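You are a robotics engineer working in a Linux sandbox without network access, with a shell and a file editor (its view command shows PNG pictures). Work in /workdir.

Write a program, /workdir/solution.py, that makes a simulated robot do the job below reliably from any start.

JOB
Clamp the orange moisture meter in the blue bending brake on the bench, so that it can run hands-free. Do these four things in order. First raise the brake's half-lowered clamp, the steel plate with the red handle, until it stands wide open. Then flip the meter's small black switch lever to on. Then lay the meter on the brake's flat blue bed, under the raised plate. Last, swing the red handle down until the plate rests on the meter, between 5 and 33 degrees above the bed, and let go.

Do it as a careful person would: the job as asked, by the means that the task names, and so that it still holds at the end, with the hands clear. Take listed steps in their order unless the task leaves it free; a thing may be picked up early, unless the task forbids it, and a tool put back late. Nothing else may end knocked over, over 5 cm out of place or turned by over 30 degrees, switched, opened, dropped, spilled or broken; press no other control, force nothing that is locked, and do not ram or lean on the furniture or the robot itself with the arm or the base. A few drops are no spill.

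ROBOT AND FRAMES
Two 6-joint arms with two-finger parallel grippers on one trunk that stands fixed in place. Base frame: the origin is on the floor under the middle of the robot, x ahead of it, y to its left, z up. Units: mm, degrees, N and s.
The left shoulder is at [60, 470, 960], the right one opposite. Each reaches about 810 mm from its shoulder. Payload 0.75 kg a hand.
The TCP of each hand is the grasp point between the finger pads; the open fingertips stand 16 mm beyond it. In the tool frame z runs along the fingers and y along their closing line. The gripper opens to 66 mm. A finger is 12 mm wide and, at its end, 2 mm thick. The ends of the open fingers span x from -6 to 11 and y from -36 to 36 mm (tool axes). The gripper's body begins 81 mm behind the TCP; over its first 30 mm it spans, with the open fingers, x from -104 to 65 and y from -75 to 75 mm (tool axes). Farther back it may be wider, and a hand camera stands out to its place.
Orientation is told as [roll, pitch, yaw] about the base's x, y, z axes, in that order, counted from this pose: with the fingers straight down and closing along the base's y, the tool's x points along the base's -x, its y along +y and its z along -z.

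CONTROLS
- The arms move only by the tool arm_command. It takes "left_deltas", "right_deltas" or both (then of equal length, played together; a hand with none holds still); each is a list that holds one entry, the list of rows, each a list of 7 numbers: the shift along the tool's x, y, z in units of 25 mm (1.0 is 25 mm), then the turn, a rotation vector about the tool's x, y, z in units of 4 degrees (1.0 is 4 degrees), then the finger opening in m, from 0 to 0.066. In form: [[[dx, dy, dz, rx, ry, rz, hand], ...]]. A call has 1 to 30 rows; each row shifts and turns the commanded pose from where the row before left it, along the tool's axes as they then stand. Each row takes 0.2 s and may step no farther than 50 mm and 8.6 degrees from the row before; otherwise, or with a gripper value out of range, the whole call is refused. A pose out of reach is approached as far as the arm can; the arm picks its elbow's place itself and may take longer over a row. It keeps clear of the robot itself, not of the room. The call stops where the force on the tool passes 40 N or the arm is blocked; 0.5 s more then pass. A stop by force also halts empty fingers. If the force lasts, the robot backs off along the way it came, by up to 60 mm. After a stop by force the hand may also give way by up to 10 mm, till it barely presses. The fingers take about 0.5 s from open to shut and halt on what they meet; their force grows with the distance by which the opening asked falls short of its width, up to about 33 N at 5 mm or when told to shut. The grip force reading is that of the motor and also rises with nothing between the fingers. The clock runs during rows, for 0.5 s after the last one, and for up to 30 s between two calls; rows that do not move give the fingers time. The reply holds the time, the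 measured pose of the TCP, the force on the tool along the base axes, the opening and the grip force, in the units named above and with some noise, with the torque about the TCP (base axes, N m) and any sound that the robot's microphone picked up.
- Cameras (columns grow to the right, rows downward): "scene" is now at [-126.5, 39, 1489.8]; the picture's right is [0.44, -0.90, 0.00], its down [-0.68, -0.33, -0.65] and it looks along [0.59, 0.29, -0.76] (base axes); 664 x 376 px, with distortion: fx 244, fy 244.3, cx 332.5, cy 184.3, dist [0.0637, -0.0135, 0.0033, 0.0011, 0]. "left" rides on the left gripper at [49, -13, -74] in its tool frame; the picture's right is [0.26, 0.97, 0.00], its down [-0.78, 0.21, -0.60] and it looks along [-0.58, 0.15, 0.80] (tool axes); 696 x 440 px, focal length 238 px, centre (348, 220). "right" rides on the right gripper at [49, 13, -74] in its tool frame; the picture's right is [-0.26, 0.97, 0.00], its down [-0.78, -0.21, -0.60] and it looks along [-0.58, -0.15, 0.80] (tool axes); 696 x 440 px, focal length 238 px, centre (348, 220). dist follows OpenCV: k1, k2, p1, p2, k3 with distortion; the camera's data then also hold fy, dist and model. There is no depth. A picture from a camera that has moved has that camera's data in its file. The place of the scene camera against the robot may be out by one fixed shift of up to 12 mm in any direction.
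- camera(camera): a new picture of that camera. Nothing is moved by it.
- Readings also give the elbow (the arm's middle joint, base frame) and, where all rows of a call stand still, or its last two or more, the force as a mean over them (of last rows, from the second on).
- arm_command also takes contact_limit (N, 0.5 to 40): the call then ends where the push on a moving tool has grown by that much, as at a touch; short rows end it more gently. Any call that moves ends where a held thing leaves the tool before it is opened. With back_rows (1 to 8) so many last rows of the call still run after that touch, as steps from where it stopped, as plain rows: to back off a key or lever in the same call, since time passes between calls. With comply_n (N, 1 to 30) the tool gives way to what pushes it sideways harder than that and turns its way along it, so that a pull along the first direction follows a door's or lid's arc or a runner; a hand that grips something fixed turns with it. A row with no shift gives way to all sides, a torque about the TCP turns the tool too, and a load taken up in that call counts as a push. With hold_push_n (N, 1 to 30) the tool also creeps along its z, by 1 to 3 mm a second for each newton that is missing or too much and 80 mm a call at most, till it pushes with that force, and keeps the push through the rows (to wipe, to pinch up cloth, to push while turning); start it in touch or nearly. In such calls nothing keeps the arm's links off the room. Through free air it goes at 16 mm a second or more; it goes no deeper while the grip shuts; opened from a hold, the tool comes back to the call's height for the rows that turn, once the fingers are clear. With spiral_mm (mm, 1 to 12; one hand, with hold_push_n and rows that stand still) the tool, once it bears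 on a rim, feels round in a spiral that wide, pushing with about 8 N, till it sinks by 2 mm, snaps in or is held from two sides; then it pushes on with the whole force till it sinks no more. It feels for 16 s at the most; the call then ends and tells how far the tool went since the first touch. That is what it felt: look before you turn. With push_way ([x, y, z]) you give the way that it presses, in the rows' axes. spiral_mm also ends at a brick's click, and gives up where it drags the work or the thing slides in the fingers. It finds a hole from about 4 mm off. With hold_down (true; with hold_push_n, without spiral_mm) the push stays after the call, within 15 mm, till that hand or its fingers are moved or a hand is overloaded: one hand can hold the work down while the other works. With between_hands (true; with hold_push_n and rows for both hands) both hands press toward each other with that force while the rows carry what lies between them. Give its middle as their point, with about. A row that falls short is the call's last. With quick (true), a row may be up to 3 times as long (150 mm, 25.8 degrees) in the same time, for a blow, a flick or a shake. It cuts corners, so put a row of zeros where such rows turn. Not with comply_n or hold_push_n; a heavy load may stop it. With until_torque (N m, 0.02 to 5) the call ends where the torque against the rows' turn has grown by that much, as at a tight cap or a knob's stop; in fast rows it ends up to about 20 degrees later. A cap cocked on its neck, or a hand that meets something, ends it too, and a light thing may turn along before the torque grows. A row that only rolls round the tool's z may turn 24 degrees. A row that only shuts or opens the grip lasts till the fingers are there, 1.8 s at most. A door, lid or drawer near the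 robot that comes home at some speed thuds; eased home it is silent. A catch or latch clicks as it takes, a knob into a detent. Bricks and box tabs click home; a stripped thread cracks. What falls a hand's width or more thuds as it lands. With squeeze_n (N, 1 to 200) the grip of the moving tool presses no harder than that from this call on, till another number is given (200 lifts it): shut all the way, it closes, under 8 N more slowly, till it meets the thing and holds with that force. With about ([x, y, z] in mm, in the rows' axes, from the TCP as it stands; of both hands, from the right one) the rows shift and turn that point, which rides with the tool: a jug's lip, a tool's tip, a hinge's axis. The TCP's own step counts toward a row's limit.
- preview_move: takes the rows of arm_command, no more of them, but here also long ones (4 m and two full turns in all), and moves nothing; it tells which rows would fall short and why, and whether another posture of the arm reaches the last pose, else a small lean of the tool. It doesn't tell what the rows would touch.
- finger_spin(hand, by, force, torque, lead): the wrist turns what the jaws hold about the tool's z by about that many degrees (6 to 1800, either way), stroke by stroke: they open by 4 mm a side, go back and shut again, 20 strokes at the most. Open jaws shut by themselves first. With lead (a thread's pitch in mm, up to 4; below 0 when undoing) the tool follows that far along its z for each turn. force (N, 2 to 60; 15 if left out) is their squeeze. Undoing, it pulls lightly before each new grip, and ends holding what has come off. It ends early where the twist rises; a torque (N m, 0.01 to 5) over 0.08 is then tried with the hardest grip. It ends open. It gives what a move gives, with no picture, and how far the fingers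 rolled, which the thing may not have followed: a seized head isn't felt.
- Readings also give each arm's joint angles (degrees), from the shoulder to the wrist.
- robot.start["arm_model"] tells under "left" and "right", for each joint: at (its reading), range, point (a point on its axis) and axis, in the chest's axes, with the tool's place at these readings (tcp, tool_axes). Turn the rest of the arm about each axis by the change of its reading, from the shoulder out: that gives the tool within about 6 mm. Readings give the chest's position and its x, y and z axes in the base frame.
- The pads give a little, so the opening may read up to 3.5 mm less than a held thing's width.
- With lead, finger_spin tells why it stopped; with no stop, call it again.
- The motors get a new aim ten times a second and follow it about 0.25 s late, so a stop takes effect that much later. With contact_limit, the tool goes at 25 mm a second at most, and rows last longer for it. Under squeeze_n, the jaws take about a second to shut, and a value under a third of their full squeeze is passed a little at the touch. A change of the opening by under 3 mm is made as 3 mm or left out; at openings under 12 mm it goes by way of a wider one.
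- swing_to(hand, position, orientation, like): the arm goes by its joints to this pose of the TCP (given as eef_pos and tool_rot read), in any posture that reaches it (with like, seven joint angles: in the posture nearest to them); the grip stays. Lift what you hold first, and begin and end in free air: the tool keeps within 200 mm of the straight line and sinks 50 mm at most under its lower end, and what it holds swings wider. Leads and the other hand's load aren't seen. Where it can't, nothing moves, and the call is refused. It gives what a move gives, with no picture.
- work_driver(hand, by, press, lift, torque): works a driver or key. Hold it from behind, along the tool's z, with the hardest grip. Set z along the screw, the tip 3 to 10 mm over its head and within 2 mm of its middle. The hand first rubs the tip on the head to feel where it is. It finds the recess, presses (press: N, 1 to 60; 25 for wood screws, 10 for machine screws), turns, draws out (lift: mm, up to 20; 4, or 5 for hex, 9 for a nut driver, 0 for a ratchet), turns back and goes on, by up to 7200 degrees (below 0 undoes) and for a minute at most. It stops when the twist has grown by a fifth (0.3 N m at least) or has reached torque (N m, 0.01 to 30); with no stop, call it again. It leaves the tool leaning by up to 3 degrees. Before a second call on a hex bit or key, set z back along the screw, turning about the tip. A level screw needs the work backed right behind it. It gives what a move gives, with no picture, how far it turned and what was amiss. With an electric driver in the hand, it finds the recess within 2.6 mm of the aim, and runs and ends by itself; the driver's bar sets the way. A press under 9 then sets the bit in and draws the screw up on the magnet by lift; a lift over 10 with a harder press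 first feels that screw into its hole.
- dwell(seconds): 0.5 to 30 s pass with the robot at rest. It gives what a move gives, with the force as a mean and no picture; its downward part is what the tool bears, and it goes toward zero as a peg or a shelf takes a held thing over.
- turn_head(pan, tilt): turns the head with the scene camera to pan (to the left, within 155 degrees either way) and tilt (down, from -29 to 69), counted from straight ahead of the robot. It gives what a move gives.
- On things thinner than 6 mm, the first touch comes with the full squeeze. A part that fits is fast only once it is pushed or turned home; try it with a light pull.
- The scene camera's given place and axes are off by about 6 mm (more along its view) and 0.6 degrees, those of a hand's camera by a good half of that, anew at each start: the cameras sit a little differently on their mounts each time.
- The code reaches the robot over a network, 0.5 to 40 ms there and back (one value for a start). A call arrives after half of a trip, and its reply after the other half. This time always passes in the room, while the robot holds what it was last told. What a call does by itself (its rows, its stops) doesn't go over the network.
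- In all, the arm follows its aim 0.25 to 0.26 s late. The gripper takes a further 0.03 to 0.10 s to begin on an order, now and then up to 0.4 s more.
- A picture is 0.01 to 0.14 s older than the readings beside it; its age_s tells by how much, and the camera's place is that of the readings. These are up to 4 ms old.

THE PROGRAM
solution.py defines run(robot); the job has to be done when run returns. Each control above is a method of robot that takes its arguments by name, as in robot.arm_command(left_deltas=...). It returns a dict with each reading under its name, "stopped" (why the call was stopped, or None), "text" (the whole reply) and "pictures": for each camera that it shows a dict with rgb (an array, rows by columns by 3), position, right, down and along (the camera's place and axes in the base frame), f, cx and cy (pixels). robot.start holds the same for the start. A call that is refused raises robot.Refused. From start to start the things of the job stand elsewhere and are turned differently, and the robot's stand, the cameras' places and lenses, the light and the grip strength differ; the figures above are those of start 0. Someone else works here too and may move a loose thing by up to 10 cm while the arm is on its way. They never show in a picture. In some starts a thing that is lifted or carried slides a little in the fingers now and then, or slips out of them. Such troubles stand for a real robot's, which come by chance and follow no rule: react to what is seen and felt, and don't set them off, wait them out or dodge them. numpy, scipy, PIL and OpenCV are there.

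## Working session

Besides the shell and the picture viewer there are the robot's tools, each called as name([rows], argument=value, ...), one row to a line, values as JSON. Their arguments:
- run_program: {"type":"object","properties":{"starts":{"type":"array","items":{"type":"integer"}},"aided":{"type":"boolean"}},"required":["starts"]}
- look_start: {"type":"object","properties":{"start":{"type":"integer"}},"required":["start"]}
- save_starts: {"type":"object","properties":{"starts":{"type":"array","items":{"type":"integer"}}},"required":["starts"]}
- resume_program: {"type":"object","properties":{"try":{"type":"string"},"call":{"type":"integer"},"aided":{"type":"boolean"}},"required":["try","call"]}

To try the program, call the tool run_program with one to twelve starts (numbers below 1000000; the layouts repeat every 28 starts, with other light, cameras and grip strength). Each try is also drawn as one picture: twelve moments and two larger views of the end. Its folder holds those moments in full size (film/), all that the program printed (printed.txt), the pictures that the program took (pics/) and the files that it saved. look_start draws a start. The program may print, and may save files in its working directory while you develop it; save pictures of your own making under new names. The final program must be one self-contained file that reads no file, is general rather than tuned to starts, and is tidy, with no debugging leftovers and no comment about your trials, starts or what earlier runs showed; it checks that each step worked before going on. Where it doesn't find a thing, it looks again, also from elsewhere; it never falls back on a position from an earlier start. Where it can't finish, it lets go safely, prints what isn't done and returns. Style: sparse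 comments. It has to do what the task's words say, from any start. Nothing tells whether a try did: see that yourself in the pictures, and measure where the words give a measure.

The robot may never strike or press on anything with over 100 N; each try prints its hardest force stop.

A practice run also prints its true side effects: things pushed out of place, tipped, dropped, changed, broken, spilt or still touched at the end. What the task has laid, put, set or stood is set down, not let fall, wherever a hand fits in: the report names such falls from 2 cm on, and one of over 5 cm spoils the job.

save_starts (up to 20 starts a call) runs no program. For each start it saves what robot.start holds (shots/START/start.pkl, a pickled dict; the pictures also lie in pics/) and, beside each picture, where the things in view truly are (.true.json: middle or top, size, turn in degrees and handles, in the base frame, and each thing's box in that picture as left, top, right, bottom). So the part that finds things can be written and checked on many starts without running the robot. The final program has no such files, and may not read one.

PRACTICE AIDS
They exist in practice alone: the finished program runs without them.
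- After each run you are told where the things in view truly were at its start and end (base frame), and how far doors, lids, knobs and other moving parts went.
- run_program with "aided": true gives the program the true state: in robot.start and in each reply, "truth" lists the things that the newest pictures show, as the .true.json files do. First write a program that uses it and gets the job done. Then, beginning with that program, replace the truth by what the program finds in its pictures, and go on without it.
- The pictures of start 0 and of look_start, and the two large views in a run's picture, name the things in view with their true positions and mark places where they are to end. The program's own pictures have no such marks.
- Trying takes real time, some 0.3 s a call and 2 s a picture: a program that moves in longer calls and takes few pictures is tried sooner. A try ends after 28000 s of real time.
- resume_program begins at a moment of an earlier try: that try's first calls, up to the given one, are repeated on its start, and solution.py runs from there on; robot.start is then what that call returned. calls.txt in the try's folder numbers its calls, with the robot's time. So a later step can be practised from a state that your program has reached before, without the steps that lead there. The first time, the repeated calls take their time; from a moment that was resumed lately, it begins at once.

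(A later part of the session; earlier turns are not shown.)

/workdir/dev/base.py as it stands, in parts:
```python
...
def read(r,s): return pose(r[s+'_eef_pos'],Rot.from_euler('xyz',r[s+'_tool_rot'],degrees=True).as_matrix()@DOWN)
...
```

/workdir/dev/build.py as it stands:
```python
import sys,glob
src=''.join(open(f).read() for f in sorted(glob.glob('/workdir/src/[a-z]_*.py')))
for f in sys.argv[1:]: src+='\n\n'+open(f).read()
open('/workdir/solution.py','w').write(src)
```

```bash
cd /workdir && cat src/d_see.py src/e_find.py src/f_sight.py
```

```text
# ---------------------------------------------------------------- pictures

SHAPE_SLACK = 0.3


class View:
    """A picture with its camera, and the colour maps that edges are sought in."""

    def __init__(self, picture):
        u, _, vt = np.linalg.svd(np.array([picture["right"], picture["down"], picture["along"]], float).T)
        self.camera = pose(picture["position"], u @ vt)
        self.focus = np.array([picture["f"], picture.get("fy", picture["f"])])
        self.centre = np.array([picture["cx"], picture["cy"]])
        self.dist = np.array(picture.get("dist", np.zeros(5)), float)
        self.rgb = cv2.GaussianBlur(np.asarray(picture["rgb"], np.float32), (0, 0), 0.7)
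        self.size = np.array(self.rgb.shape[1::-1])
        self.blocked = np.zeros(self.rgb.shape[:2], np.uint8)
        r, g, b = np.moveaxis(np.log(self.rgb + 12), 2, 0)
        root = np.sqrt(self.rgb + 4)
        self.maps = {"any": np.dstack([g, 2 * (b - r)]) / 0.25,
                     "light": g / 0.25,
                     "blue": (b - r) / 0.25,
                     "red": (r - g - np.abs(g - b)) / 0.2,
                     "orange": (root[..., 0] - root[..., 1]) / 0.6}

    def project(self, points):
        """Pixels of points given in the camera's frame."""
        xy = points[..., :2] / np.maximum(points[..., 2:], 1.0)
        x, y = np.moveaxis(np.clip(xy, -1.9, 1.9), -1, 0)
        k1, k2, p1, p2, k3 = self.dist
        r2 = x * x + y * y
        radial = 1 + r2 * (k1 + r2 * (k2 + r2 * k3))
        bent = [x * radial + 2 * p1 * x * y + p2 * (r2 + 2 * x * x), y * radial + p1 * (r2 + 2 * y * y) + 2 * p2 * x * y]
        return np.stack(bent, -1) * self.focus + self.centre

    def on_plane(self, pixels, height):
        """Where the rays through these pixels meet a level plane."""
        K = np.array([[self.focus[0], 0, self.centre[0]], [0, self.focus[1], self.centre[1]], [0, 0, 1]])
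        xy = cv2.undistortPoints(np.asarray(pixels, float).reshape(-1, 1, 2), K, self.dist)[:, 0]
        rays = np.c_[xy, np.ones(len(xy))] @ self.camera[:3, :3].T
        return self.camera[:3, 3] + rays * (height - self.camera[2, 3]) / np.minimum(rays[:, 2:], -1e-3)

    def shows(self, pixels):
        inside = ((pixels > 4) & (pixels < self.size - 5)).all(-1)
        x, y = np.moveaxis(np.clip(pixels, 0, self.size - 1).astype(int), -1, 0)
        return inside & (self.blocked[y, x] == 0)

    def sample(self, image, pixels):
        flat = pixels.reshape(-1, pixels.shape[-2], 2).astype(np.float32)
        out = cv2.remap(image, flat, None, cv2.INTER_LINEAR, borderMode=cv2.BORDER_REPLICATE)
        return out.reshape(pixels.shape[:-1] + (-1,))

    def edges(self, kind, pixels, normals, reach, keep=5):
        """Offsets along the normals, and strengths, of the clearest steps down in a colour map."""
        offsets = np.arange(-reach - 1.5, reach + 1.6, 0.5)
        spots = pixels[:, None] + offsets[:, None] * normals[:, None]
        colour = self.sample(self.maps[kind], spots)
        step = colour[:, :-4] - colour[:, 4:]
        step = np.linalg.norm(step, axis=2) if kind == "any" else step[..., 0]
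        a, b, c = step[:, :-2], step[:, 1:-1], step[:, 2:]
        offsets = offsets[3:-3] + 0.25 * (c - a) / np.maximum(2 * b - a - c, 1e-6)
        strength = np.where((b >= a) & (b > c) & (b > 0.2) & self.shows(spots[:, 3:-3]), np.tanh(b), 0)
        best = np.argsort(-strength, axis=1)[:, :keep]
        return np.take_along_axis(np.clip(offsets, -99, 99), best, 1), np.take_along_axis(strength, best, 1)


# An outline gives, for an eye in its own frame, points with their tangent steps and outward directions.

def segment(a, b, outward, step):
    a, b = np.asarray(a, float), np.asarray(b, float)
    count = max(1, int(np.linalg.norm(b - a) / step))
    points = a + (np.arange(count)[:, None] + 0.5) / count * (b - a)
    return np.stack(np.broadcast_arrays(points, (b - a) / count, outward), 1)


def box_edges(solid, step):
    parts = []
    for F, half in zip(solid.frames, solid.half):
        for axis, s, t in itertools.product(range(3), (-1, 1), (-1, 1)):
            side, along = np.roll([0, s, t], axis), np.roll([1, 0, 0], axis)
            parts.append(segment(*apply(F, [(side - along) * half, (side + along) * half]), F[:3, :3] @ side, step))
    return np.concatenate(parts)


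def frame_edges(x, y0, y1, z, step):
    corners = np.array([(-x, y0, z), (x, y0, z), (x, y1, z), (-x, y1, z)], float)
    return np.concatenate([segment(a, b, unit(np.cross(UP, b - a)), step)
                           for a, b in zip(corners, np.roll(corners, -1, 0))])


def sharp(edges):
    return lambda eye: edges


def rounded(edges, radius):
    """The silhouette of tubes round these edges; of only their outer quarter, where they have an outside."""
    centre, step, outward = np.moveaxis(edges, 1, 0)
    tangent = unit(step)

    def outline(eye):
        toward = eye - centre
        toward -= tangent * (toward * tangent).sum(1, keepdims=True)
        lean = np.minimum(radius / np.linalg.norm(toward, axis=1, keepdims=True), 1)
        normals = [lean * unit(toward) + way * np.sqrt(1 - lean ** 2) * np.cross(tangent, unit(toward)) for way in (-1, 1)]
        return np.concatenate([np.stack([centre + radius * n, step, n], 1)[(n * outward).min(1) >= 0] for n in normals])
    return outline


class Fit:
    """Finds the values at which the outlines of some things lie on a picture's edges.

    things maps a name to (outline, colour map) pairs. arrange(values) gives the camera's pose and
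    each thing's pose; solids maps names to the boxes that hide what lies behind them.
    """

    def __init__(self, view, things, solids, arrange, start, spread, reach=30, guesses=150):
        self.view, self.things, self.solids, self.arrange = view, things, solids, arrange
        self.start, self.spread = np.array(start, float), np.array(spread, float)
        self.values = self.start.copy()
        rng = np.random.default_rng(0)
        rounds = ((reach, guesses, 1.0, (reach / 5, reach / 8, 3, 2, 1.5)), (reach / 3, guesses // 5, 0.25, (3, 2, 1.5, 1.2)),
                  (4, 1, 0, (1.5, 1.2, 1.0)), (3, 1, 0, (1.0, 1.0)))
        for reach, count, scatter, blurs in rounds:
            trials = rng.normal(size=(max(count, 1), len(self.spread))) * scatter
            trials[0] = 0
            self.refine(reach, trials, blurs)

    def gather(self, reach):
        view = self.view
        camera, poses = self.arrange(self.values)
        nudged = [self.arrange(self.values + 0.01 * d) for d in np.diag(self.spread)]
        solid = [item for name, boxes in self.solids.items() for item in boxes.moved(poses[name]).items]
        found = []
        for name, outlines in self.things.items():
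            T = inverse(camera) @ poses[name]
            for outline, kind in outlines:
                point, step, outward = np.moveaxis(outline(inverse(T)[:3, 3]), 1, 0)
                seen = view.shows(view.project(apply(T, point))) & (apply(T, point)[:, 2] > 25)
                if solid:
                    seen &= ~Boxes(solid).hides(camera[:3, 3], apply(poses[name], point))
                if not seen.any():
                    continue
                point, step, outward = point[seen], step[seen], outward[seen]
                pixel = view.project(apply(T, point))
                along = view.project(apply(T, point + step)) - pixel
                normal = unit(along[:, ::-1] * [1, -1] + 1e-9)
                normal *= np.sign(((view.project(apply(T, point + outward)) - pixel) * normal).sum(1) + 1e-9)[:, None]
                slope = [((view.project(apply(inverse(c) @ p[name], point)) - pixel) * normal).sum(1) * 100 for c, p in nudged]
                weight = np.minimum(np.linalg.norm(along, axis=1) / 4, 1.5)
                slack = np.hypot(1, SHAPE_SLACK * view.focus[0] / apply(T, point)[:, 2:])
                offsets, strengths = view.edges(kind, pixel, normal, reach)
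                found.append((np.full(len(point), name), pixel, weight, np.transpose(slope) / slack, offsets / slack, strengths))
        return [np.concatenate(column) for column in zip(*found)]

    def refine(self, reach, trials, blurs):
        self.seen, self.matched = dict.fromkeys(self.things, 0.0), dict.fromkeys(self.things, 0.0)
        self.score, self.doubt = 0.0, self.spread
        found = self.gather(reach)
        if not found:
            return
        names, self.pixels, weight, slope, offsets, strengths = found
        gone = (self.values - self.start) / self.spread
        for blur in (*blurs, blurs[-1]):
            likely = strengths * np.exp(-0.5 * ((offsets - (trials @ slope.T)[..., None]) / blur) ** 2)
            target, match = offsets[np.arange(len(offsets)), likely.argmax(2)], likely.max(2) * weight
            score = 0.4 * match.sum(1) - 0.5 * ((trials + gone) ** 2).sum(1)
            pull = match[..., None] * slope / blur ** 2
            information = np.swapaxes(pull, 1, 2) @ slope + np.eye(len(gone))
            trials = np.linalg.solve(information, ((pull * target[..., None]).sum(1) - gone)[..., None])[..., 0]
        best = score.argmax()
        self.values = self.values + trials[best] * self.spread
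        self.score = score[best]
        self.doubt = np.sqrt(np.diag(np.linalg.inv(information[best]))) * self.spread
        for name in self.things:
            self.seen[name], self.matched[name] = weight[names == name].sum(), match[best, names == name].sum()

    def share(self, name):
        return self.matched[name] / max(self.seen[name], 1e-6)

    def clear(self, name, length=40.0, share=0.5):
        return self.seen[name] > length and self.share(name) > share


# ---------------------------------------------------------------- shapes

FINGER = np.array([(8.6, 33.2, 16.0), (-1.3, 33.0, 16.0), (-20.0, 37.7, -40.0), (17.4, 49.4, -25.0)])


def finger_corners(opening):
    """Each finger's two tip corners, then a point on its inner edge and one on its outer ridge."""
    return [(FINGER + [0, (opening - OPEN) / 2, 0]) * [1, way, 1] for way in (-1, 1)]


def finger_outline():
    return sharp(np.concatenate([
        part for a, b, c, d in finger_corners(OPEN)
        for part in (segment(a, b, UP, 2), segment(b, c, [-1, 0, 0], 3), segment(a, d, [0, np.sign(a[1]), 0.5], 2))]))


def handle_outline(step):
    x, (_, y, z) = BAR_HALF, BAR
    tubes = [((15 - x, y, z), (x - 15, y, z)), ((-x, y, 14), (-x, y, z - 14)), ((x, y, 14), (x, y, z - 14))]
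    return rounded(np.concatenate([segment(a, b, np.zeros(3), step) for a, b in tubes]), BAR_RADIUS)


OUTLINES = {
    "bench": [(sharp(segment((*BENCH_CORNER, 0), (150, BENCH_CORNER[1], 0), [0, -1, 0], 5)), "any"),
              (sharp(segment((*BENCH_CORNER, 0), (BENCH_CORNER[0], 60, 0), [-1, 0, 0], 5)), "any")],
    "brake": [(sharp(box_edges(BRAKE_BODY, 5)), "any")],
    "clamp": [(sharp(box_edges(CLAMP_PLATE, 6)), "any"), (handle_outline(3), "red")],
    "meter": [(rounded(box_edges(boxes([(-20.4, 20.4, -57.8, 57.8, 7.4, 20.2)]), 2.5), 7.45), "orange")],
    "display": [(sharp(frame_edges(24.0, 15.6, 45.3, DISPLAY_Z, 2)), "orange")]}
SOLIDS = {"brake": BRAKE_BODY + Boxes(SURROUNDINGS.items[1:]),
          "clamp": CLAMP_PLATE + Boxes((T, np.add(spans, [2.3, -2.3] * 3)) for T, spans in CLAMP_HANDLE.items),
          "meter": boxes([(-23, 23, -60, 60, 0, 27)])}


# ---------------------------------------------------------------- searching

def colour_at(view, image, points):
    """A map's values at points of the room, and which of these the picture shows."""
    local = apply(inverse(view.camera), points.reshape(-1, 3)).reshape(points.shape)
    pixels = view.project(local)
    return view.sample(image, pixels)[..., 0], view.shows(pixels) & (local[..., 2] > 25)


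def search_brake(view):
    """The place and clamp angle at which the bed looks bluest and the handle reddest."""
    blue, red = (np.clip(view.maps[kind] / 2, 0, 1) for kind in ("blue", "red"))
    bed = np.array([(x, y, BED_Z) for x in (-118, -60, 0, 60, 118) for y in (-187, -150, -115)], float)
    beside = np.array([(x, -212, BED_Z) for x in (-110, -55, 0, 55, 110)] + [(x, -175, BED_Z) for x in (-150, 150)], float)
    bar = BAR + np.outer(np.linspace(-80, 80, 5), [1, 0, 0])
    x, y, yaw = np.mgrid[330:900:8, -250:520:8, -24:25:8].reshape(3, -1)
    places = pose(np.c_[x, y, np.full(len(x), BENCH_Z)], turn(2, yaw))

    def mean(image, points):
        chunks = [np.prod(colour_at(view, image, apply(part, points)), 0).mean(1)
                  for part in np.array_split(places, len(places) // 20000 + 1)]
        return np.concatenate(chunks)

    score = mean(blue, bed) - 0.7 * mean(blue, beside)
    keep = np.argsort(-score)[:400]
    places, score = places[keep], score[keep]
    angles = np.arange(0.0, 86.0, 5.0)
    total = score + 0.4 * np.array([mean(cv2.dilate(red, np.ones((3, 3))), apply(clamp_frame(a), bar)) for a in angles])
    i, j = np.unravel_index(total.argmax(), total.shape)
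    return places[j], angles[i], total[i, j]


def search_meter(view, brake, count=3):
    """The likeliest poses of an orange case with a grey display on the bench or on the bed."""
    root = np.sqrt(view.rgb + 4)
    orange = np.clip(np.minimum(root[..., 0] - root[..., 1], 2 * (root[..., 1] - root[..., 2])), 0, 3.5)
    cell = 3.0
    y, x = np.mgrid[-380:140:cell, -360:330:cell]
    v, u = np.mgrid[-30:31, -30:31] * cell
    walls = SOLIDS["brake"].moved(brake)
    found = []
    for level, allowed in ((0.0, (x > -290) & (y > -315) & ((np.abs(x) > 140) | (y < -150))),
                           (BED_Z, (np.abs(x) < 145) & (y > -215) & (y < -20))):
        points = apply(brake, np.dstack([x, y, np.full(x.shape, level + 24)]))
        colour, seen = colour_at(view, orange, points)
        seen = (seen & ~walls.hides(view.camera[:3, 3], points.reshape(-1, 3)).reshape(x.shape)).astype(np.float32)

        def mean(mask):
            mask = mask.astype(np.float32) / mask.sum()
            share = cv2.filter2D(seen, -1, mask)
            return cv2.filter2D(colour * seen, -1, mask) / np.maximum(share, 1e-3), share

        for yaw in range(-180, 180, 8):
            across, along, _ = np.moveaxis(np.dstack([u, v, 0 * u]) @ turn(2, yaw), 2, 0)
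            inside = (np.abs(across) < 26) & (np.abs(along) < 63)
            around = (np.abs(across) < 46) & (np.abs(along) < 83) & ((np.abs(across) > 33) | (np.abs(along) > 70))
            (case, shown), (rim, _) = mean(inside & (np.abs(along - 30) > 17)), mean(around)
            display, display_shown = mean((np.abs(across) < 20) & (np.abs(along - 30) < 11))
            score = (case - rim + 0.3 * (case - display) * display_shown) * np.minimum(shown / 0.8, 1) * allowed
            i = np.unravel_index(score.argmax(), score.shape)
            found.append((score[i], brake @ flat_pose(x[i], y[i], level, yaw)))
    best = []
    for score, T in sorted(found, key=lambda item: -item[0]):
        if score > 0.45 and all(gap(T, other)[0] > 25 or gap(T, other)[1] > 40 for other in best):
            best.append(T)
    return best[:count]


def shows_digits(view, meter):
    """Whether the display is lit; None where the view doesn't tell."""
    y, x = np.mgrid[22:40, -18:19]
    points = apply(meter, np.dstack([x, y, np.full(x.shape, DISPLAY_Z)]))
    light, seen = colour_at(view, view.maps["light"], points)
    seen &= ~boxes([(-11, 11, -46, -9, 28, 61)], meter).hides(view.camera[:3, 3], points.reshape(-1, 3)).reshape(x.shape)
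    top, bottom = view.project(apply(inverse(view.camera), points[[0, -1], 18]))
    if seen.mean() < 0.35 or np.linalg.norm(top - bottom) < 14:
        return None
    ink = cv2.morphologyEx(light, cv2.MORPH_BLACKHAT, np.ones((7, 7)))[seen]
    glare = np.percentile(colour_at(view, view.rgb[..., 1], points)[0][seen], 95) > 230
    return True if np.percentile(ink, 85) > 0.7 else False if np.percentile(ink, 95) < 0.3 and not glare else None


def nudged(T, values):
    """A pose shifted by three values and turned by three more about its own origin."""
    return pose(T[:3, 3] + values[:3], from_vector(values[3:6]) @ T[:3, :3])


def nudge_about(pivot, values):
    return nudged(pose(pivot), values) @ pose(-pivot)


def slid(T, values):
    return pose(T[:3, 3] + values[:3], turn(2, values[3]) @ T[:3, :3])


# How far the meter may shift (mm) and turn (degrees) between two looks.
LYING_SPREAD = np.array([4, 4, 0.3, 0.1, 0.1, 3])
HELD_SPREAD = np.array([1.5, 4, 3, 4, 1, 1.5])


class Sight:
    """What is known of the brake and the meter. The brake, once found, anchors all cameras."""

    def __init__(self, rig):
        self.rig = rig
        self.brake = self.angle = self.meter = None
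        self.lit = False
        self.looked_from = {}
        self.scene_error = np.zeros(6)
        self.mounts = {}

    def places(self, angle, meter):
        places = {"bench": self.brake, "brake": self.brake, "clamp": self.brake @ clamp_frame(angle)}
        return places if meter is None else {**places, "meter": meter, "display": meter}

    def calibrate(self, arm, picture):
        """Find how a hand's camera sits on its mount from the open fingers in its picture."""
        view = View(picture)
        given = inverse(arm.read_pose) @ view.camera
        fit = Fit(view, {"fingers": [(finger_outline(), "any")]}, {},
                  lambda v: (nudged(given, v), {"fingers": np.eye(4)}), np.zeros(6), [3.5] * 3 + [0.3] * 3, 40, 400)
        if fit.share("fingers") > self.mounts.get(arm.side, (0, None))[0]:
            self.mounts[arm.side] = fit.share("fingers"), nudged(given, fit.values)

    def hand_view(self, arm):
        picture = self.rig.picture(arm.side)
        if self.mounts[arm.side][0] < 0.8 and arm.reading("opening") > OPEN - 1:
            self.calibrate(arm, picture)
        view, mount = View(picture), self.mounts[arm.side][1]
        view.camera = arm.pose @ mount
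        for corners in finger_corners(arm.reading("opening")):
            a, b, c, d = view.project(apply(inverse(mount), corners))
            wedge = [d + 900 * unit(d - a) - [0, 200], d, a, b, b + 900 * unit(c - b), [a[0] + 2000 * np.sign(d[0] - a[0]), 900]]
            cv2.fillPoly(view.blocked, [np.int32(wedge)], 1)
        view.blocked = cv2.dilate(view.blocked, np.ones((7, 7)))
        self.block_arms(view, [other for other in self.rig.arms.values() if other is not arm])
        return view

    def scene_view(self):
        view = View(self.rig.picture("scene"))
        view.camera = nudged(view.camera, self.scene_error)
        self.block_arms(view, self.rig.arms.values())
        return view

    @staticmethod
    def block_arms(view, arms):
        for arm in arms:
            centres, radii = arm.spheres(arm.q, arm.reading("opening"))
            centres = apply(inverse(view.camera), centres)
            for centre, radius in zip(centres, radii):
                if centre[2] > radius + 10 and np.abs(centre[:2]).max() < 1.9 * centre[2]:
                    size = view.focus[0] * radius / centre[2]
                    cv2.circle(view.blocked, tuple(map(int, view.project(centre))), int(size), 1, -1)

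    def find_brake(self, view):
        guess, angle, score = search_brake(view)
        fit = Fit(view, {name: OUTLINES[name] for name in ("brake", "clamp")}, {name: SOLIDS[name] for name in ("brake", "clamp")},
                  lambda v: (shifted(view.camera, [0, 0, v[5]]), {"brake": slid(guess, v), "clamp": slid(guess, v) @ clamp_frame(v[4])}),
                  [0, 0, 0, 0, angle, 0], [10, 10, 3, 4, 5, 7], 14)
        if score < 0.5 or min(fit.share("brake"), fit.share("clamp")) < 0.45:
            return False
        self.brake, self.angle = slid(guess, fit.values), fit.values[4]
        self.scene_error[2] += fit.values[5]
        view.camera = shifted(view.camera, [0, 0, fit.values[5]])
        return True

    def match(self, view, pivot, camera_spread, angle, meter, meter_spread, held=False, reach=30, guesses=200):
        """Fit the camera's error about a pivot, the clamp's angle (a guess and its spread) and the meter's pose at once."""
        centre = apply(inverse(meter), pivot) if held else np.zeros(3)

        def arrange(v):
            error = nudge_about(pivot, v)
            moved = None if meter is None else meter @ nudge_about(centre, v[7:])
            return error @ view.camera, self.places(v[6], error @ moved if held else moved)

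        names = self.places(0, meter)
        fit = Fit(view, {name: OUTLINES[name] for name in names}, {name: SOLIDS[name] for name in names if name in SOLIDS},
                  arrange, np.r_[np.zeros(6), angle[0], np.zeros(6)],
                  np.r_[np.repeat(camera_spread, 3), angle[1], meter_spread], reach, guesses)
        fit.camera, places = arrange(fit.values)
        fit.angle, fit.meter = fit.values[6], places.get("meter")
        fit.anchored = fit.clear("brake") or fit.clear("bench")
        fit.clamp_clear = fit.clear("brake", share=0.42) and fit.clear("clamp", share=0.45)
        fit.meter_clear = meter is not None and fit.clear("meter", 12, 0.4) and fit.clear("display", 5, 0.5)
        fit.meter_gone = meter is not None and fit.seen["meter"] > 20 and fit.share("meter") < 0.25
        return fit

    def search(self, view, camera_spread=(1, 0.2)):
        """The best fit among the places where a view seems to show the meter, or None."""
        fits = [self.match(view, view.camera[:3, 3], camera_spread, (self.angle, 0.5), guess, (5, 5, 0.3, 0.1, 0.1, 6),
                           reach=16, guesses=100) for guess in search_meter(view, self.brake)]
        return max((fit for fit in fits if fit.meter_clear), default=None,
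                   key=lambda fit: (fit.matched["meter"] + fit.matched["display"]) * fit.share("display"))

    def on_bed(self, meter):
        return meter[..., 2, 3] - self.brake[2, 3] > BED_Z / 2

    def lay_flat(self, meter):
        """A lying meter's pose, put level on the bed or the bench."""
        return flat_pose(*meter[:2, 3], self.brake[2, 3] + BED_Z * self.on_bed(meter), yaw_of(meter))

    def beneath(self, meter):
        """Where a lifted meter would lie if it were lowered straight down."""
        x, y, z = apply(inverse(self.brake), meter[:3, 3])
        over_bed = z > BED_Z / 2 and BRAKE_BODY.distance(np.array([x, y, BED_Z])) < 3
        return flat_pose(*meter[:2, 3], self.brake[2, 3] + BED_Z * over_bed, yaw_of(meter))

    def survey(self):
        """Update the clamp and the meter from the scene camera's picture."""
        view = self.scene_view()

        def match(angle):
            return self.match(view, view.camera[:3, 3], (3, 0.5), (angle, 3), self.meter, (3, 3, 0.3, 0.1, 0.1, 3), reach=12)

        fit = match(self.angle)
        if fit.seen["clamp"] > 40 and not fit.clear("clamp"):
            fit = max([fit, *map(match, range(4, 86, 9))], key=lambda fit: fit.score)
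        if fit.clear("brake"):
            view.camera = fit.camera
        if fit.clear("clamp"):
            self.angle = fit.angle
        fit = self.search(view) or fit
        if fit.meter_clear:
            self.meter = self.lay_flat(fit.meter)
        return fit

    def doubt(self, arm):
        """How far, in mm and degrees, a hand may be from where it is taken to be."""
        travel = np.linalg.norm((arm.q - self.looked_from.get(arm.side, 1e3)) * MM_PER_DEGREE)
        return np.array([min(2 + 0.02 * travel, 10), min(0.7 + 0.005 * travel, 2.5)])

    def correct(self, arm, camera):
        tool = camera @ inverse(self.mounts[arm.side][1])
        arm.shift, arm.twist = tool[:3, 3] - arm.read_pose[:3, 3], tool[:3, :3] @ arm.read_pose[:3, :3].T
        self.looked_from[arm.side] = arm.q

    def look_at_clamp(self, arm, angle_spread):
        """Correct an arm's pose and the clamp's angle from its camera's picture."""
        view, spread, tcp = self.hand_view(arm), self.doubt(arm), arm.pose[:3, 3]
        fits = []
        for jolt in np.random.default_rng(0).normal(size=(6, 6)) * np.repeat(0.7 * spread, 3):
            fits.append(self.match(view, tcp, spread, (self.angle, angle_spread), self.meter, LYING_SPREAD, reach=36, guesses=300))
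            fit = max(fits, key=lambda fit: fit.score)
            if fit.clear("brake") and fit.clear("clamp"):
                break
            view.camera = nudge_about(tcp, jolt) @ fit.camera
        if fit.clamp_clear:
            self.correct(arm, fit.camera)
            self.angle = fit.angle
        return fit

    def look(self, arm, held=None):
        """Correct an arm's pose and the meter's from its camera's picture. held is the meter's pose in the hand."""
        view, spread, tcp = self.hand_view(arm), self.doubt(arm), arm.pose[:3, 3]
        meter, freedom = (self.meter, LYING_SPREAD) if held is None else (arm.pose @ held, HELD_SPREAD)
        for wider in (1, 2.2):
            fit = self.match(view, tcp, spread * min(wider, 1.6), (self.angle, 0.3), meter, freedom * wider,
                             held is not None, 30 * wider, int(200 * wider ** 2))
            if fit.meter_clear:
                break
        if held is None and not fit.meter_clear:
            if fit.anchored:
                view.camera, spread = fit.camera, (1.5, 0.4)
            fit = self.search(view, spread) or fit
        if fit.anchored or (fit.meter_clear and held is None):
            self.correct(arm, fit.camera)
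        fit.lit = None
        if fit.meter_clear:
            meter = arm.pose @ self.mounts[arm.side][1] @ inverse(fit.camera) @ fit.meter
            self.meter = meter if held is not None else self.lay_flat(meter)
            view.camera = fit.camera
            fit.lit = shows_digits(view, fit.meter)
            self.lit = self.lit if fit.lit is None else fit.lit
        return fit
```

```bash
cd /workdir && python3 dev/build.py dev/log.py && python3 -c "import ast;ast.parse(open('solution.py').read())" && wc -l solution.py && cat dev/s.sh && cat dev/log.py | head -120
```

```text
1647 solution.py
#!/bin/bash
# usage: s.sh RUNDIR [from] [to]  : compact log
awk -v a=${2:-0} -v b=${3:-9999} '$1>=a && $1<=b' /workdir/runs/$1/dbg.txt | sed -e 's/stopped in row/STOP/; s/(.* hand): the force on the tool passed its limit at/F/; s/(the readings are.*//; s/ lever None//; s/TRUE a85.0 //; s/ TRUE sw/ sw/; s/cl 0\/0.00 //; s/  */ /g' | cut -c1-230
import pickle,traceback,time
from PIL import Image,ImageDraw
np.set_printoptions(precision=1,suppress=True,linewidth=190)
LOG=[];LOOKS=[];LOGF=open('dbg.txt','w')
def dbg(*a): print(len(LOG),*a,file=LOGF,flush=True)
_call=Rig.call
def call(self,name,**kw):
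    r=_call(self,name,**kw);LOG.append((name,kw,{k:v for k,v in r.items() if k!='pictures'}))
    if name=='arm_command':
        s='left' if 'left_deltas' in kw else 'right';arm=self.arms[s]
        extra=[f'{k}={v}' for k,v in r.items() if not k.startswith(('left_','right_','chest','head','left joints','right joints','stops so')) and k not in('time_s','text','stopped','truth','pictures','taken')]
        dbg(' ',s[0],'n',len(kw[s+'_deltas'][0]),'t',r['time_s'],'at',arm.pose[:3,3],'F',np.array(r[s+'_force']).round().astype(int),'o',r[s+'_opening'],(r['stopped'] or '')[:90],*extra)
    return r
Rig.call=call
def overlay(view,px,name):
    a=(255*(view.rgb/255)**.75).astype('uint8');a[(view.blocked>0)&(a[...,2]<220),2]+=25;im=Image.fromarray(a);im=im.resize((im.width*2,im.height*2),Image.BICUBIC);d=ImageDraw.Draw(im)
    for p in (px+.5)*2: d.rectangle([*(p-.6),*(p+.6)],fill='lime')
    im.save(f'fit_{len(LOG):03d}_{name}.jpg',quality=85)
def true_of(name):
    for t in (LOG[-1][2].get('truth') or []):
        if t['name']==name: return t
def desc(T,B): L=inverse(B)@T;return '(%.1f,%.1f,%.1f|%.1f)'%(*L[:3,3],yaw_of(L))
def truth_text():
    m,w,c=(true_of(n) for n in('moisture meter','moisture meter power switch','flashing brake clamp'));o=''
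    if c: dbg.piv=np.array(c['pivot'])-[0,0,121];o+=' TRUE a%.1f'%c['now']
    if m and hasattr(dbg,'piv'): o+=' TRUE '+desc(flat_pose(*m['centre'][:2],m['foot_top_z'][0],m['yaw'])@pose([0,-6.5,0]),pose(dbg.piv))+' tilt%s'%m['tilt']
    if w: o+=' TRUE sw%.0f'%(w['now']-25)
    return o
_look=Sight.look
def look(self,arm,held=None,*a,**k):
    t=time.process_time();f=_look(self,arm,held,*a,**k);v=f.view
    overlay(v,getattr(f,'pixels',np.zeros((0,2))),arm.side)
    LOOKS.append((len(LOG),arm.side,f.camera,f.meter,f.meter_clear,self.brake,self.angle,np.packbits(v.blocked>0),true_of('moisture meter power switch')))
    rel='' if self.meter is None else inverse(self.meter)@arm.pose
    dbg('LOOK',arm.side[0],'held' if held is not None else '',f.values[:6],' '.join('%s %d/%.2f'%(n[:2],f.seen[n],f.share(n)) for n in f.seen),'a%.1f'%self.angle,'' if self.meter is None else desc(self.meter,self.brake)+' tcp '+str(rel[:3,3])+' t%.0f'%np.degrees(np.arcsin(rel[1,2])),'' if f.meter_clear else 'NOMETER','' if f.lit is None else 'ON' if f.lit else 'off',truth_text());return f
Sight.look=look
_lc=Sight.look_at_clamp
def look_at_clamp(self,arm,*a):
    f=_lc(self,arm,*a);v=f.view
    overlay(v,getattr(f,'pixels',np.zeros((0,2))),arm.side)
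    LOOKS.append((len(LOG),arm.side,f.camera,f.meter,f.meter_clear,self.brake,self.angle,np.packbits(v.blocked>0),true_of('moisture meter power switch')))
    dbg('CLOOK',arm.side[0],f.values[:6],' '.join('%s %d/%.2f'%(n[:2],f.seen[n],f.share(n)) for n in f.seen),'a%.1f'%self.angle,'' if f.clamp_clear else 'NOCLAMP',truth_text());return f
Sight.look_at_clamp=look_at_clamp
_survey=Sight.survey
def survey(self):
    r=_survey(self);overlay(r.view,r.pixels,'scene');dbg('SURVEY',r.meter_clear,' '.join('%s %d/%.2f'%(n[:2],r.seen[n],r.share(n)) for n in r.seen),'a%.1f'%self.angle,'' if self.meter is None else desc(self.meter,self.brake),truth_text() if LOG else '');return r
Sight.survey=survey
def traced(name):
    fn=getattr(Job,name)
    def w(self,*a,**k):
        dbg('==',name,*[x.side if isinstance(x,Arm) else (desc(x,self.sight.brake) if x[2,3]>500 else 'g%.0f t%.0f c%+d'%(x[1,3],np.degrees(np.arcsin(x[1,2])),np.sign(x[1,0]))) if isinstance(x,np.ndarray) else x for x in a if not callable(x)])
        try: return fn(self,*a,**k)
        except Exception as e: dbg('!!',name,repr(e));raise
    setattr(Job,name,w)
for n in('swing','carry','tow','flip','take','set_down','stroke','let_go','find_meter','lower_clamp'): traced(n)
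_run=run
def run(robot):
    try: _run(robot)
    finally: pickle.dump(LOG,open('log.pkl','wb'));pickle.dump(LOOKS,open('looks.pkl','wb'))
```

run_program(starts=[125,153,120,121,122,123,124,126], aided=true)

```text
start 125: the program ran to its end; ended at 325 s after 164 calls; force stops 0; side effects: none; picture: runs/026_start125/film.png
truly, at the start (base frame, mm): flashing brake clamp middle [620.0, 170.0, 1035.0], turned to 35.0 degrees (shut 0.0, open 85.0); moisture meter power switch middle [520.0, 13.0, 904.0], turned to -0.0 degrees (shut 0.0, open 50.0); moisture meter middle [481.0, 23.0, 874.0], turned 76.0 degrees; flashing brake bed top [620.0, 105.0, 960.0], turned 0.0 degrees; emergency light cord middle [615.0, 413.0, 1117.0]; anchors tilt bin middle [538.0, 267.0, 1321.0], turned to -0.0 degrees (shut 0.0, open 42.0); duct fan wheel middle [627.0, 620.0, 960.0], turned to -0.0 degrees (shut 0.0, open 360.0); barb tees tilt bin middle [663.0, 267.0, 1321.0], turned to -0.0 degrees (shut 0.0, open 42.0)
truly, at the end (base frame, mm): flashing brake clamp middle [620.0, 156.0, 1010.0], turned to 15.9 degrees (shut 0.0, open 85.0); moisture meter power switch middle [580.0, 77.0, 1004.0], turned to 50.0 degrees (shut 0.0, open 50.0); moisture meter middle [556.0, 91.0, 974.0], turned 60.0 degrees; flashing brake bed top [620.0, 105.0, 960.0], turned 0.0 degrees; anchors tilt bin middle [538.0, 267.0, 1321.0], turned to -0.0 degrees (shut 0.0, open 42.0)
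truly, parts that move: flashing brake clamp turns from 0 (shut) to 85 (open) degrees: 35 at the start, 15.9 to 85 on the way, 15.9 at the end; moisture meter power switch turns from 0 (shut) to 50 (open) degrees: -0 at the start, -0 to 50 on the way, 50 at the end; anchors tilt bin turns from 0 (shut) to 42 (open) degrees: -0 at the start, -0 to -0 on the way, -0 at the end; duct fan wheel turns from 0 (shut) to 360 (open) degrees: -0 at the start, -0 to -0 on the way, -0 at the end; barb tees tilt bin turns from 0 (shut) to 42 (open) degrees: -0 at the start, -0 to -0 on the way, -0 at the end; flashing brake apron lever turns from 0 (shut) to 92 (open) degrees: -0 at the start, -0 to -0 on the way, -0 at the end; clamps tilt bin turns from 0 (shut) to 42 (open) degrees: -0 at the start, -0 to -0 on the way, -0 at the end; flashing strip leg turns from 0 (shut) to 110 (open) degrees: 0 at the start, 0 to 0 on the way, 0 at the end
Trying again: the meter isn't where it was.
Done: the meter is on, and the plate rests on it at 16 degrees.

start 153: the program ran to its end; ended at 297 s after 168 calls; force stops 0; side effects: none; picture: runs/026_start153/film.png
truly, at the start (base frame, mm): flashing brake clamp middle [620.0, 170.0, 1035.0], turned to 35.0 degrees (shut 0.0, open 85.0); moisture meter power switch middle [520.0, 13.0, 904.0], turned to -0.0 degrees (shut 0.0, open 50.0); moisture meter middle [481.0, 23.0, 874.0], turned 76.0 degrees; flashing brake bed top [620.0, 105.0, 960.0], turned 0.0 degrees; emergency light cord middle [615.0, 413.0, 1117.0]; anchors tilt bin middle [538.0, 267.0, 1321.0], turned to -0.0 degrees (shut 0.0, open 42.0); duct fan wheel middle [627.0, 620.0, 960.0], turned to -0.0 degrees (shut 0.0, open 360.0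); barb tees tilt bin middle [663.0, 267.0, 1321.0], turned to -0.0 degrees (shut 0.0, open 42.0)
truly, at the end (base frame, mm): flashing brake clamp middle [620.0, 156.0, 1010.0], turned to 15.9 degrees (shut 0.0, open 85.0); moisture meter power switch middle [579.0, 76.0, 1004.0], turned to 50.0 degrees (shut 0.0, open 50.0); moisture meter middle [555.0, 91.0, 974.0], turned 59.0 degrees; flashing brake bed top [620.0, 105.0, 960.0], turned 0.0 degrees; anchors tilt bin middle [538.0, 267.0, 1321.0], turned to -0.0 degrees (shut 0.0, open 42.0)
truly, parts that move: flashing brake clamp turns from 0 (shut) to 85 (open) degrees: 35 at the start, 15.9 to 85 on the way, 15.9 at the end; moisture meter power switch turns from 0 (shut) to 50 (open) degrees: -0 at the start, -0 to 50 on the way, 50 at the end; anchors tilt bin turns from 0 (shut) to 42 (open) degrees: -0 at the start, -0 to -0 on the way, -0 at the end; duct fan wheel turns from 0 (shut) to 360 (open) degrees: -0 at the start, -0 to -0 on the way, -0 at the end; barb tees tilt bin turns from 0 (shut) to 42 (open) degrees: -0 at the start, -0 to -0 on the way, -0 at the end; flashing brake apron lever turns from 0 (shut) to 92 (open) degrees: -0 at the start, -0 to -0 on the way, -0 at the end; clamps tilt bin turns from 0 (shut) to 42 (open) degrees: -0 at the start, -0 to -0 on the way, -0 at the end; flashing strip leg turns from 0 (shut) to 110 (open) degrees: 0 at the start, 0 to 0 on the way, 0 at the end
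Trying again: the meter slipped out of the fingers.
Done: the meter is on, and the plate rests on it at 16 degrees.

start 120: the program ran to its end; ended at 267 s after 144 calls; force stops 0; side effects: none; picture: runs/026_start120/film.png
truly, at the start (base frame, mm): flashing brake clamp middle [570.0, 170.0, 1035.0], turned to 35.0 degrees (shut 0.0, open 85.0); moisture meter power switch middle [457.0, -23.0, 904.0], turned to -0.0 degrees (shut 0.0, open 50.0); moisture meter middle [417.0, -18.0, 874.0], turned 83.0 degrees; flashing brake bed top [570.0, 105.0, 960.0], turned 0.0 degrees; emergency light cord middle [565.0, 413.0, 1117.0]; anchors tilt bin middle [487.0, 267.0, 1321.0], turned to -0.0 degrees (shut 0.0, open 42.0); duct fan wheel middle [577.0, 620.0, 960.0], turned to -0.0 degrees (shut 0.0, open 360.0); barb tees tilt bin middle [612.0, 267.0, 1321.0], turned to -0.0 degrees (shut 0.0, open 42.0)
truly, at the end (base frame, mm): flashing brake clamp middle [570.0, 157.0, 1014.0], turned to 18.6 degrees (shut 0.0, open 85.0); moisture meter power switch middle [515.0, 67.0, 1004.0], turned to 50.0 degrees (shut 0.0, open 50.0); moisture meter middle [527.0, 93.0, 974.0], turned -25.0 degrees; flashing brake bed top [570.0, 105.0, 960.0], turned 0.0 degrees; anchors tilt bin middle [487.0, 267.0, 1321.0], turned to -0.0 degrees (shut 0.0, open 42.0)
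truly, parts that move: flashing brake clamp turns from 0 (shut) to 85 (open) degrees: 35 at the start, 18.6 to 85 on the way, 18.6 at the end; moisture meter power switch turns from 0 (shut) to 50 (open) degrees: -0 at the start, -0 to 50 on the way, 50 at the end; anchors tilt bin turns from 0 (shut) to 42 (open) degrees: -0 at the start, -0 to -0 on the way, -0 at the end; duct fan wheel turns from 0 (shut) to 360 (open) degrees: -0 at the start, -0 to -0 on the way, -0 at the end; barb tees tilt bin turns from 0 (shut) to 42 (open) degrees: -0 at the start, -0 to -0 on the way, -0 at the end; flashing brake apron lever turns from 0 (shut) to 92 (open) degrees: -0 at the start, -0 to -0 on the way, -0 at the end; clamps tilt bin turns from 0 (shut) to 42 (open) degrees: -0 at the start, -0 to -0 on the way, -0 at the end; flashing strip leg turns from 0 (shut) to 110 (open) degrees: 0 at the start, 0 to 0 on the way, 0 at the end
Done: the meter is on, and the plate rests on it at 18 degrees.

start 121: the program ran to its end; ended at 358 s after 119 calls; force stops 1, the hardest at 40 N; side effects: meter on the floor; meter was dropped, not set down; moisture meter was let fall 79 cm into its place; picture: runs/026_start121/film.png
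truly, at the start (base frame, mm): flashing brake clamp middle [570.0, 170.0, 1035.0], turned to 35.0 degrees (shut 0.0, open 85.0); moisture meter power switch middle [372.0, -36.0, 904.0], turned to -0.0 degrees (shut 0.0, open 50.0); moisture meter middle [379.0, 4.0, 874.0], turned -9.0 degrees; flashing brake bed top [570.0, 105.0, 960.0], turned 0.0 degrees; emergency light cord middle [565.0, 413.0, 1117.0]; anchors tilt bin middle [487.0, 267.0, 1321.0], turned to -0.0 degrees (shut 0.0, open 42.0); duct fan wheel middle [577.0, 620.0, 960.0], turned to -0.0 degrees (shut 0.0, open 360.0); barb tees tilt bin middle [612.0, 267.0, 1321.0], turned to -0.0 degrees (shut 0.0, open 42.0)
truly, at the end (base frame, mm): flashing brake clamp middle [570.0, 234.0, 1066.0], turned to 85.0 degrees (shut 0.0, open 85.0); moisture meter middle [302.0, 28.0, 14.0], turned -6.0 degrees; flashing brake bed top [570.0, 105.0, 960.0], turned 0.0 degrees; anchors tilt bin middle [487.0, 267.0, 1321.0], turned to -0.0 degrees (shut 0.0, open 42.0)
truly, parts that move: flashing brake clamp turns from 0 (shut) to 85 (open) degrees: 35 at the start, 34.9 to 85 on the way, 85 at the end; moisture meter power switch turns from 0 (shut) to 50 (open) degrees: -0 at the start, -0 to -0 on the way, -0 at the end; anchors tilt bin turns from 0 (shut) to 42 (open) degrees: -0 at the start, -0 to -0 on the way, -0 at the end; duct fan wheel turns from 0 (shut) to 360 (open) degrees: -0 at the start, -0 to -0 on the way, -0 at the end; barb tees tilt bin turns from 0 (shut) to 42 (open) degrees: -0 at the start, -0 to -0 on the way, -0 at the end; flashing brake apron lever turns from 0 (shut) to 92 (open) degrees: -0 at the start, -0 to -0 on the way, -0 at the end; clamps tilt bin turns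 from 0 (shut) to 42 (open) degrees: -0 at the start, -0 to -0 on the way, -0 at the end
Trying again: the meter doesn't lie where it was put.
Trying again: the meter is not to be seen.
Trying again: the meter is not to be seen.
Trying again: the meter is not to be seen.
Trying again: the meter is not to be seen.
Trying again: the meter is not to be seen.
Stopped because the meter is not to be seen. Not done: switching the meter on, laying the meter on the bed, lowering the plate onto the meter.

start 122: the program ran to its end; ended at 309 s after 166 calls; force stops 1, the hardest at 40 N; side effects: none; picture: runs/026_start122/film.png
truly, at the start (base frame, mm): flashing brake clamp middle [570.0, 170.0, 1035.0], turned to 35.0 degrees (shut 0.0, open 85.0); moisture meter power switch middle [343.0, 22.0, 904.0], turned to -0.0 degrees (shut 0.0, open 50.0); moisture meter middle [380.0, 5.0, 874.0], turned -114.0 degrees; flashing brake bed top [570.0, 105.0, 960.0], turned 0.0 degrees; emergency light cord middle [565.0, 413.0, 1117.0]; anchors tilt bin middle [487.0, 267.0, 1321.0], turned to -0.0 degrees (shut 0.0, open 42.0); duct fan wheel middle [577.0, 620.0, 960.0], turned to -0.0 degrees (shut 0.0, open 360.0); barb tees tilt bin middle [612.0, 267.0, 1321.0], turned to -0.0 degrees (shut 0.0, open 42.0)
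truly, at the end (base frame, mm): flashing brake clamp middle [570.0, 156.0, 1012.0], turned to 17.1 degrees (shut 0.0, open 85.0); moisture meter power switch middle [494.0, 78.0, 1004.0], turned to 49.9 degrees (shut 0.0, open 50.0); moisture meter middle [517.0, 94.0, 974.0], turned -55.0 degrees; flashing brake bed top [570.0, 105.0, 960.0], turned 0.0 degrees; anchors tilt bin middle [487.0, 267.0, 1321.0], turned to -0.0 degrees (shut 0.0, open 42.0)
truly, parts that move: flashing brake clamp turns from 0 (shut) to 85 (open) degrees: 35 at the start, 17.1 to 85 on the way, 17.1 at the end; moisture meter power switch turns from 0 (shut) to 50 (open) degrees: -0 at the start, -0 to 49.9 on the way, 49.9 at the end; anchors tilt bin turns from 0 (shut) to 42 (open) degrees: -0 at the start, -0 to -0 on the way, -0 at the end; duct fan wheel turns from 0 (shut) to 360 (open) degrees: -0 at the start, -0 to -0 on the way, -0 at the end; barb tees tilt bin turns from 0 (shut) to 42 (open) degrees: -0 at the start, -0 to -0 on the way, -0 at the end; flashing brake apron lever turns from 0 (shut) to 92 (open) degrees: -0 at the start, -0 to -0 on the way, -0 at the end; clamps tilt bin turns from 0 (shut) to 42 (open) degrees: -0 at the start, -0 to -0 on the way, -0 at the end; flashing strip leg turns from 0 (shut) to 110 (open) degrees: 0 at the start, 0 to 0 on the way, 0 at the end
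Done: the meter is on, and the plate rests on it at 17 degrees.

start 123: the program ran to its end; ended at 262 s after 142 calls; force stops 0; side effects: none; picture: runs/026_start123/film.png
truly, at the start (base frame, mm): flashing brake clamp middle [570.0, 170.0, 1035.0], turned to 35.0 degrees (shut 0.0, open 85.0); moisture meter power switch middle [420.0, 3.0, 904.0], turned to -0.0 degrees (shut 0.0, open 50.0); moisture meter middle [383.0, 21.0, 874.0], turned 64.0 degrees; flashing brake bed top [570.0, 105.0, 960.0], turned 0.0 degrees; emergency light cord middle [565.0, 413.0, 1117.0]; anchors tilt bin middle [487.0, 267.0, 1321.0], turned to -0.0 degrees (shut 0.0, open 42.0); duct fan wheel middle [577.0, 620.0, 960.0], turned to -0.0 degrees (shut 0.0, open 360.0); barb tees tilt bin middle [612.0, 267.0, 1321.0], turned to -0.0 degrees (shut 0.0, open 42.0)
truly, at the end (base frame, mm): flashing brake clamp middle [570.0, 157.0, 1014.0], turned to 18.7 degrees (shut 0.0, open 85.0); moisture meter power switch middle [511.0, 68.0, 1004.0], turned to 50.0 degrees (shut 0.0, open 50.0); moisture meter middle [523.0, 93.0, 974.0], turned -25.0 degrees; flashing brake bed top [570.0, 105.0, 960.0], turned 0.0 degrees; anchors tilt bin middle [487.0, 267.0, 1321.0], turned to -0.0 degrees (shut 0.0, open 42.0)
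truly, parts that move: flashing brake clamp turns from 0 (shut) to 85 (open) degrees: 35 at the start, 18.7 to 85 on the way, 18.7 at the end; moisture meter power switch turns from 0 (shut) to 50 (open) degrees: -0 at the start, -0 to 50 on the way, 50 at the end; anchors tilt bin turns from 0 (shut) to 42 (open) degrees: -0 at the start, -0 to -0 on the way, -0 at the end; duct fan wheel turns from 0 (shut) to 360 (open) degrees: -0 at the start, -0 to -0 on the way, -0 at the end; barb tees tilt bin turns from 0 (shut) to 42 (open) degrees: -0 at the start, -0 to -0 on the way, -0 at the end; flashing brake apron lever turns from 0 (shut) to 92 (open) degrees: -0 at the start, -0 to -0 on the way, -0 at the end; clamps tilt bin turns from 0 (shut) to 42 (open) degrees: -0 at the start, -0 to -0 on the way, -0 at the end; flashing strip leg turns from 0 (shut) to 110 (open) degrees: 0 at the start, 0 to 0 on the way, 0 at the end
Done: the meter is on, and the plate rests on it at 19 degrees.

start 124: the program ran to its end; ended at 244 s after 134 calls; force stops 0; side effects: none; picture: runs/026_start124/film.png
truly, at the start (base frame, mm): flashing brake clamp middle [570.0, 120.0, 1035.0], turned to 35.0 degrees (shut 0.0, open 85.0); moisture meter power switch middle [362.0, -70.0, 904.0], turned to -0.0 degrees (shut 0.0, open 50.0); moisture meter middle [388.0, -39.0, 874.0], turned -40.0 degrees; flashing brake bed top [570.0, 55.0, 960.0], turned 0.0 degrees; emergency light cord middle [565.0, 363.0, 1117.0]; duct fan wheel middle [577.0, 570.0, 960.0], turned to -0.0 degrees (shut 0.0, open 360.0); anchors tilt bin middle [488.0, 217.0, 1321.0], turned to -0.0 degrees (shut 0.0, open 42.0); barb tees tilt bin middle [612.0, 217.0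, 1321.0], turned to -0.0 degrees (shut 0.0, open 42.0)
truly, at the end (base frame, mm): flashing brake clamp middle [570.0, 107.0, 1015.0], turned to 19.0 degrees (shut 0.0, open 85.0); moisture meter power switch middle [513.0, 19.0, 1004.0], turned to 49.8 degrees (shut 0.0, open 50.0); moisture meter middle [525.0, 44.0, 974.0], turned -25.0 degrees; flashing brake bed top [570.0, 55.0, 960.0], turned 0.0 degrees; anchors tilt bin middle [488.0, 217.0, 1321.0], turned to -0.0 degrees (shut 0.0, open 42.0)
truly, parts that move: flashing brake clamp turns from 0 (shut) to 85 (open) degrees: 35 at the start, 19 to 85 on the way, 19 at the end; moisture meter power switch turns from 0 (shut) to 50 (open) degrees: -0 at the start, -0 to 49.8 on the way, 49.8 at the end; duct fan wheel turns from 0 (shut) to 360 (open) degrees: -0 at the start, -0 to -0 on the way, -0 at the end; anchors tilt bin turns from 0 (shut) to 42 (open) degrees: -0 at the start, -0 to -0 on the way, -0 at the end; barb tees tilt bin turns from 0 (shut) to 42 (open) degrees: -0 at the start, -0 to -0 on the way, -0 at the end; flashing brake apron lever turns from 0 (shut) to 92 (open) degrees: -0 at the start, -0 to -0 on the way, -0 at the end; clamps tilt bin turns from 0 (shut) to 42 (open) degrees: -0 at the start, -0 to -0 on the way, -0 at the end; flashing strip leg turns from 0 (shut) to 110 (open) degrees: 0 at the start, 0 to 0 on the way, 0 at the end
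Done: the meter is on, and the plate rests on it at 19 degrees.

start 126: the program ran to its end; ended at 332 s after 194 calls; force stops 0; side effects: none; picture: runs/026_start126/film.png
truly, at the start (base frame, mm): flashing brake clamp middle [570.0, 220.0, 1035.0], turned to 35.0 degrees (shut 0.0, open 85.0); moisture meter power switch middle [355.0, 73.0, 904.0], turned to -0.0 degrees (shut 0.0, open 50.0); moisture meter middle [361.0, 113.0, 874.0], turned -8.0 degrees; flashing brake bed top [570.0, 155.0, 960.0], turned 0.0 degrees; emergency light cord middle [565.0, 463.0, 1117.0]; anchors tilt bin middle [487.0, 317.0, 1321.0], turned to -0.0 degrees (shut 0.0, open 42.0); duct fan wheel middle [577.0, 670.0, 960.0], turned to -0.0 degrees (shut 0.0, open 360.0); barb tees tilt bin middle [612.0, 317.0, 1321.0], turned to -0.0 degrees (shut 0.0, open 42.0)
truly, at the end (base frame, mm): flashing brake clamp middle [570.0, 207.0, 1013.0], turned to 17.7 degrees (shut 0.0, open 85.0); moisture meter power switch middle [503.0, 136.0, 1004.0], turned to 50.0 degrees (shut 0.0, open 50.0); moisture meter middle [527.0, 150.0, 974.0], turned -60.0 degrees; anchors tilt bin middle [487.0, 317.0, 1321.0], turned to -0.0 degrees (shut 0.0, open 42.0)
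truly, parts that move: flashing brake clamp turns from 0 (shut) to 85 (open) degrees: 35 at the start, 17.7 to 85 on the way, 17.7 at the end; moisture meter power switch turns from 0 (shut) to 50 (open) degrees: -0 at the start, -0 to 50 on the way, 50 at the end; anchors tilt bin turns from 0 (shut) to 42 (open) degrees: -0 at the start, -0 to -0 on the way, -0 at the end; duct fan wheel turns from 0 (shut) to 360 (open) degrees: -0 at the start, -0 to -0 on the way, -0 at the end; barb tees tilt bin turns from 0 (shut) to 42 (open) degrees: -0 at the start, -0 to -0 on the way, -0 at the end; flashing brake apron lever turns from 0 (shut) to 92 (open) degrees: -0 at the start, -0 to -0 on the way, -0 at the end; clamps tilt bin turns from 0 (shut) to 42 (open) degrees: -0 at the start, -0 to -0 on the way, -0 at the end; flashing strip leg turns from 0 (shut) to 110 (open) degrees: 0 at the start, 0 to 0 on the way, 0 at the end
Trying again: the meter isn't where it was.
Done: the meter is on, and the plate rests on it at 18 degrees.
```

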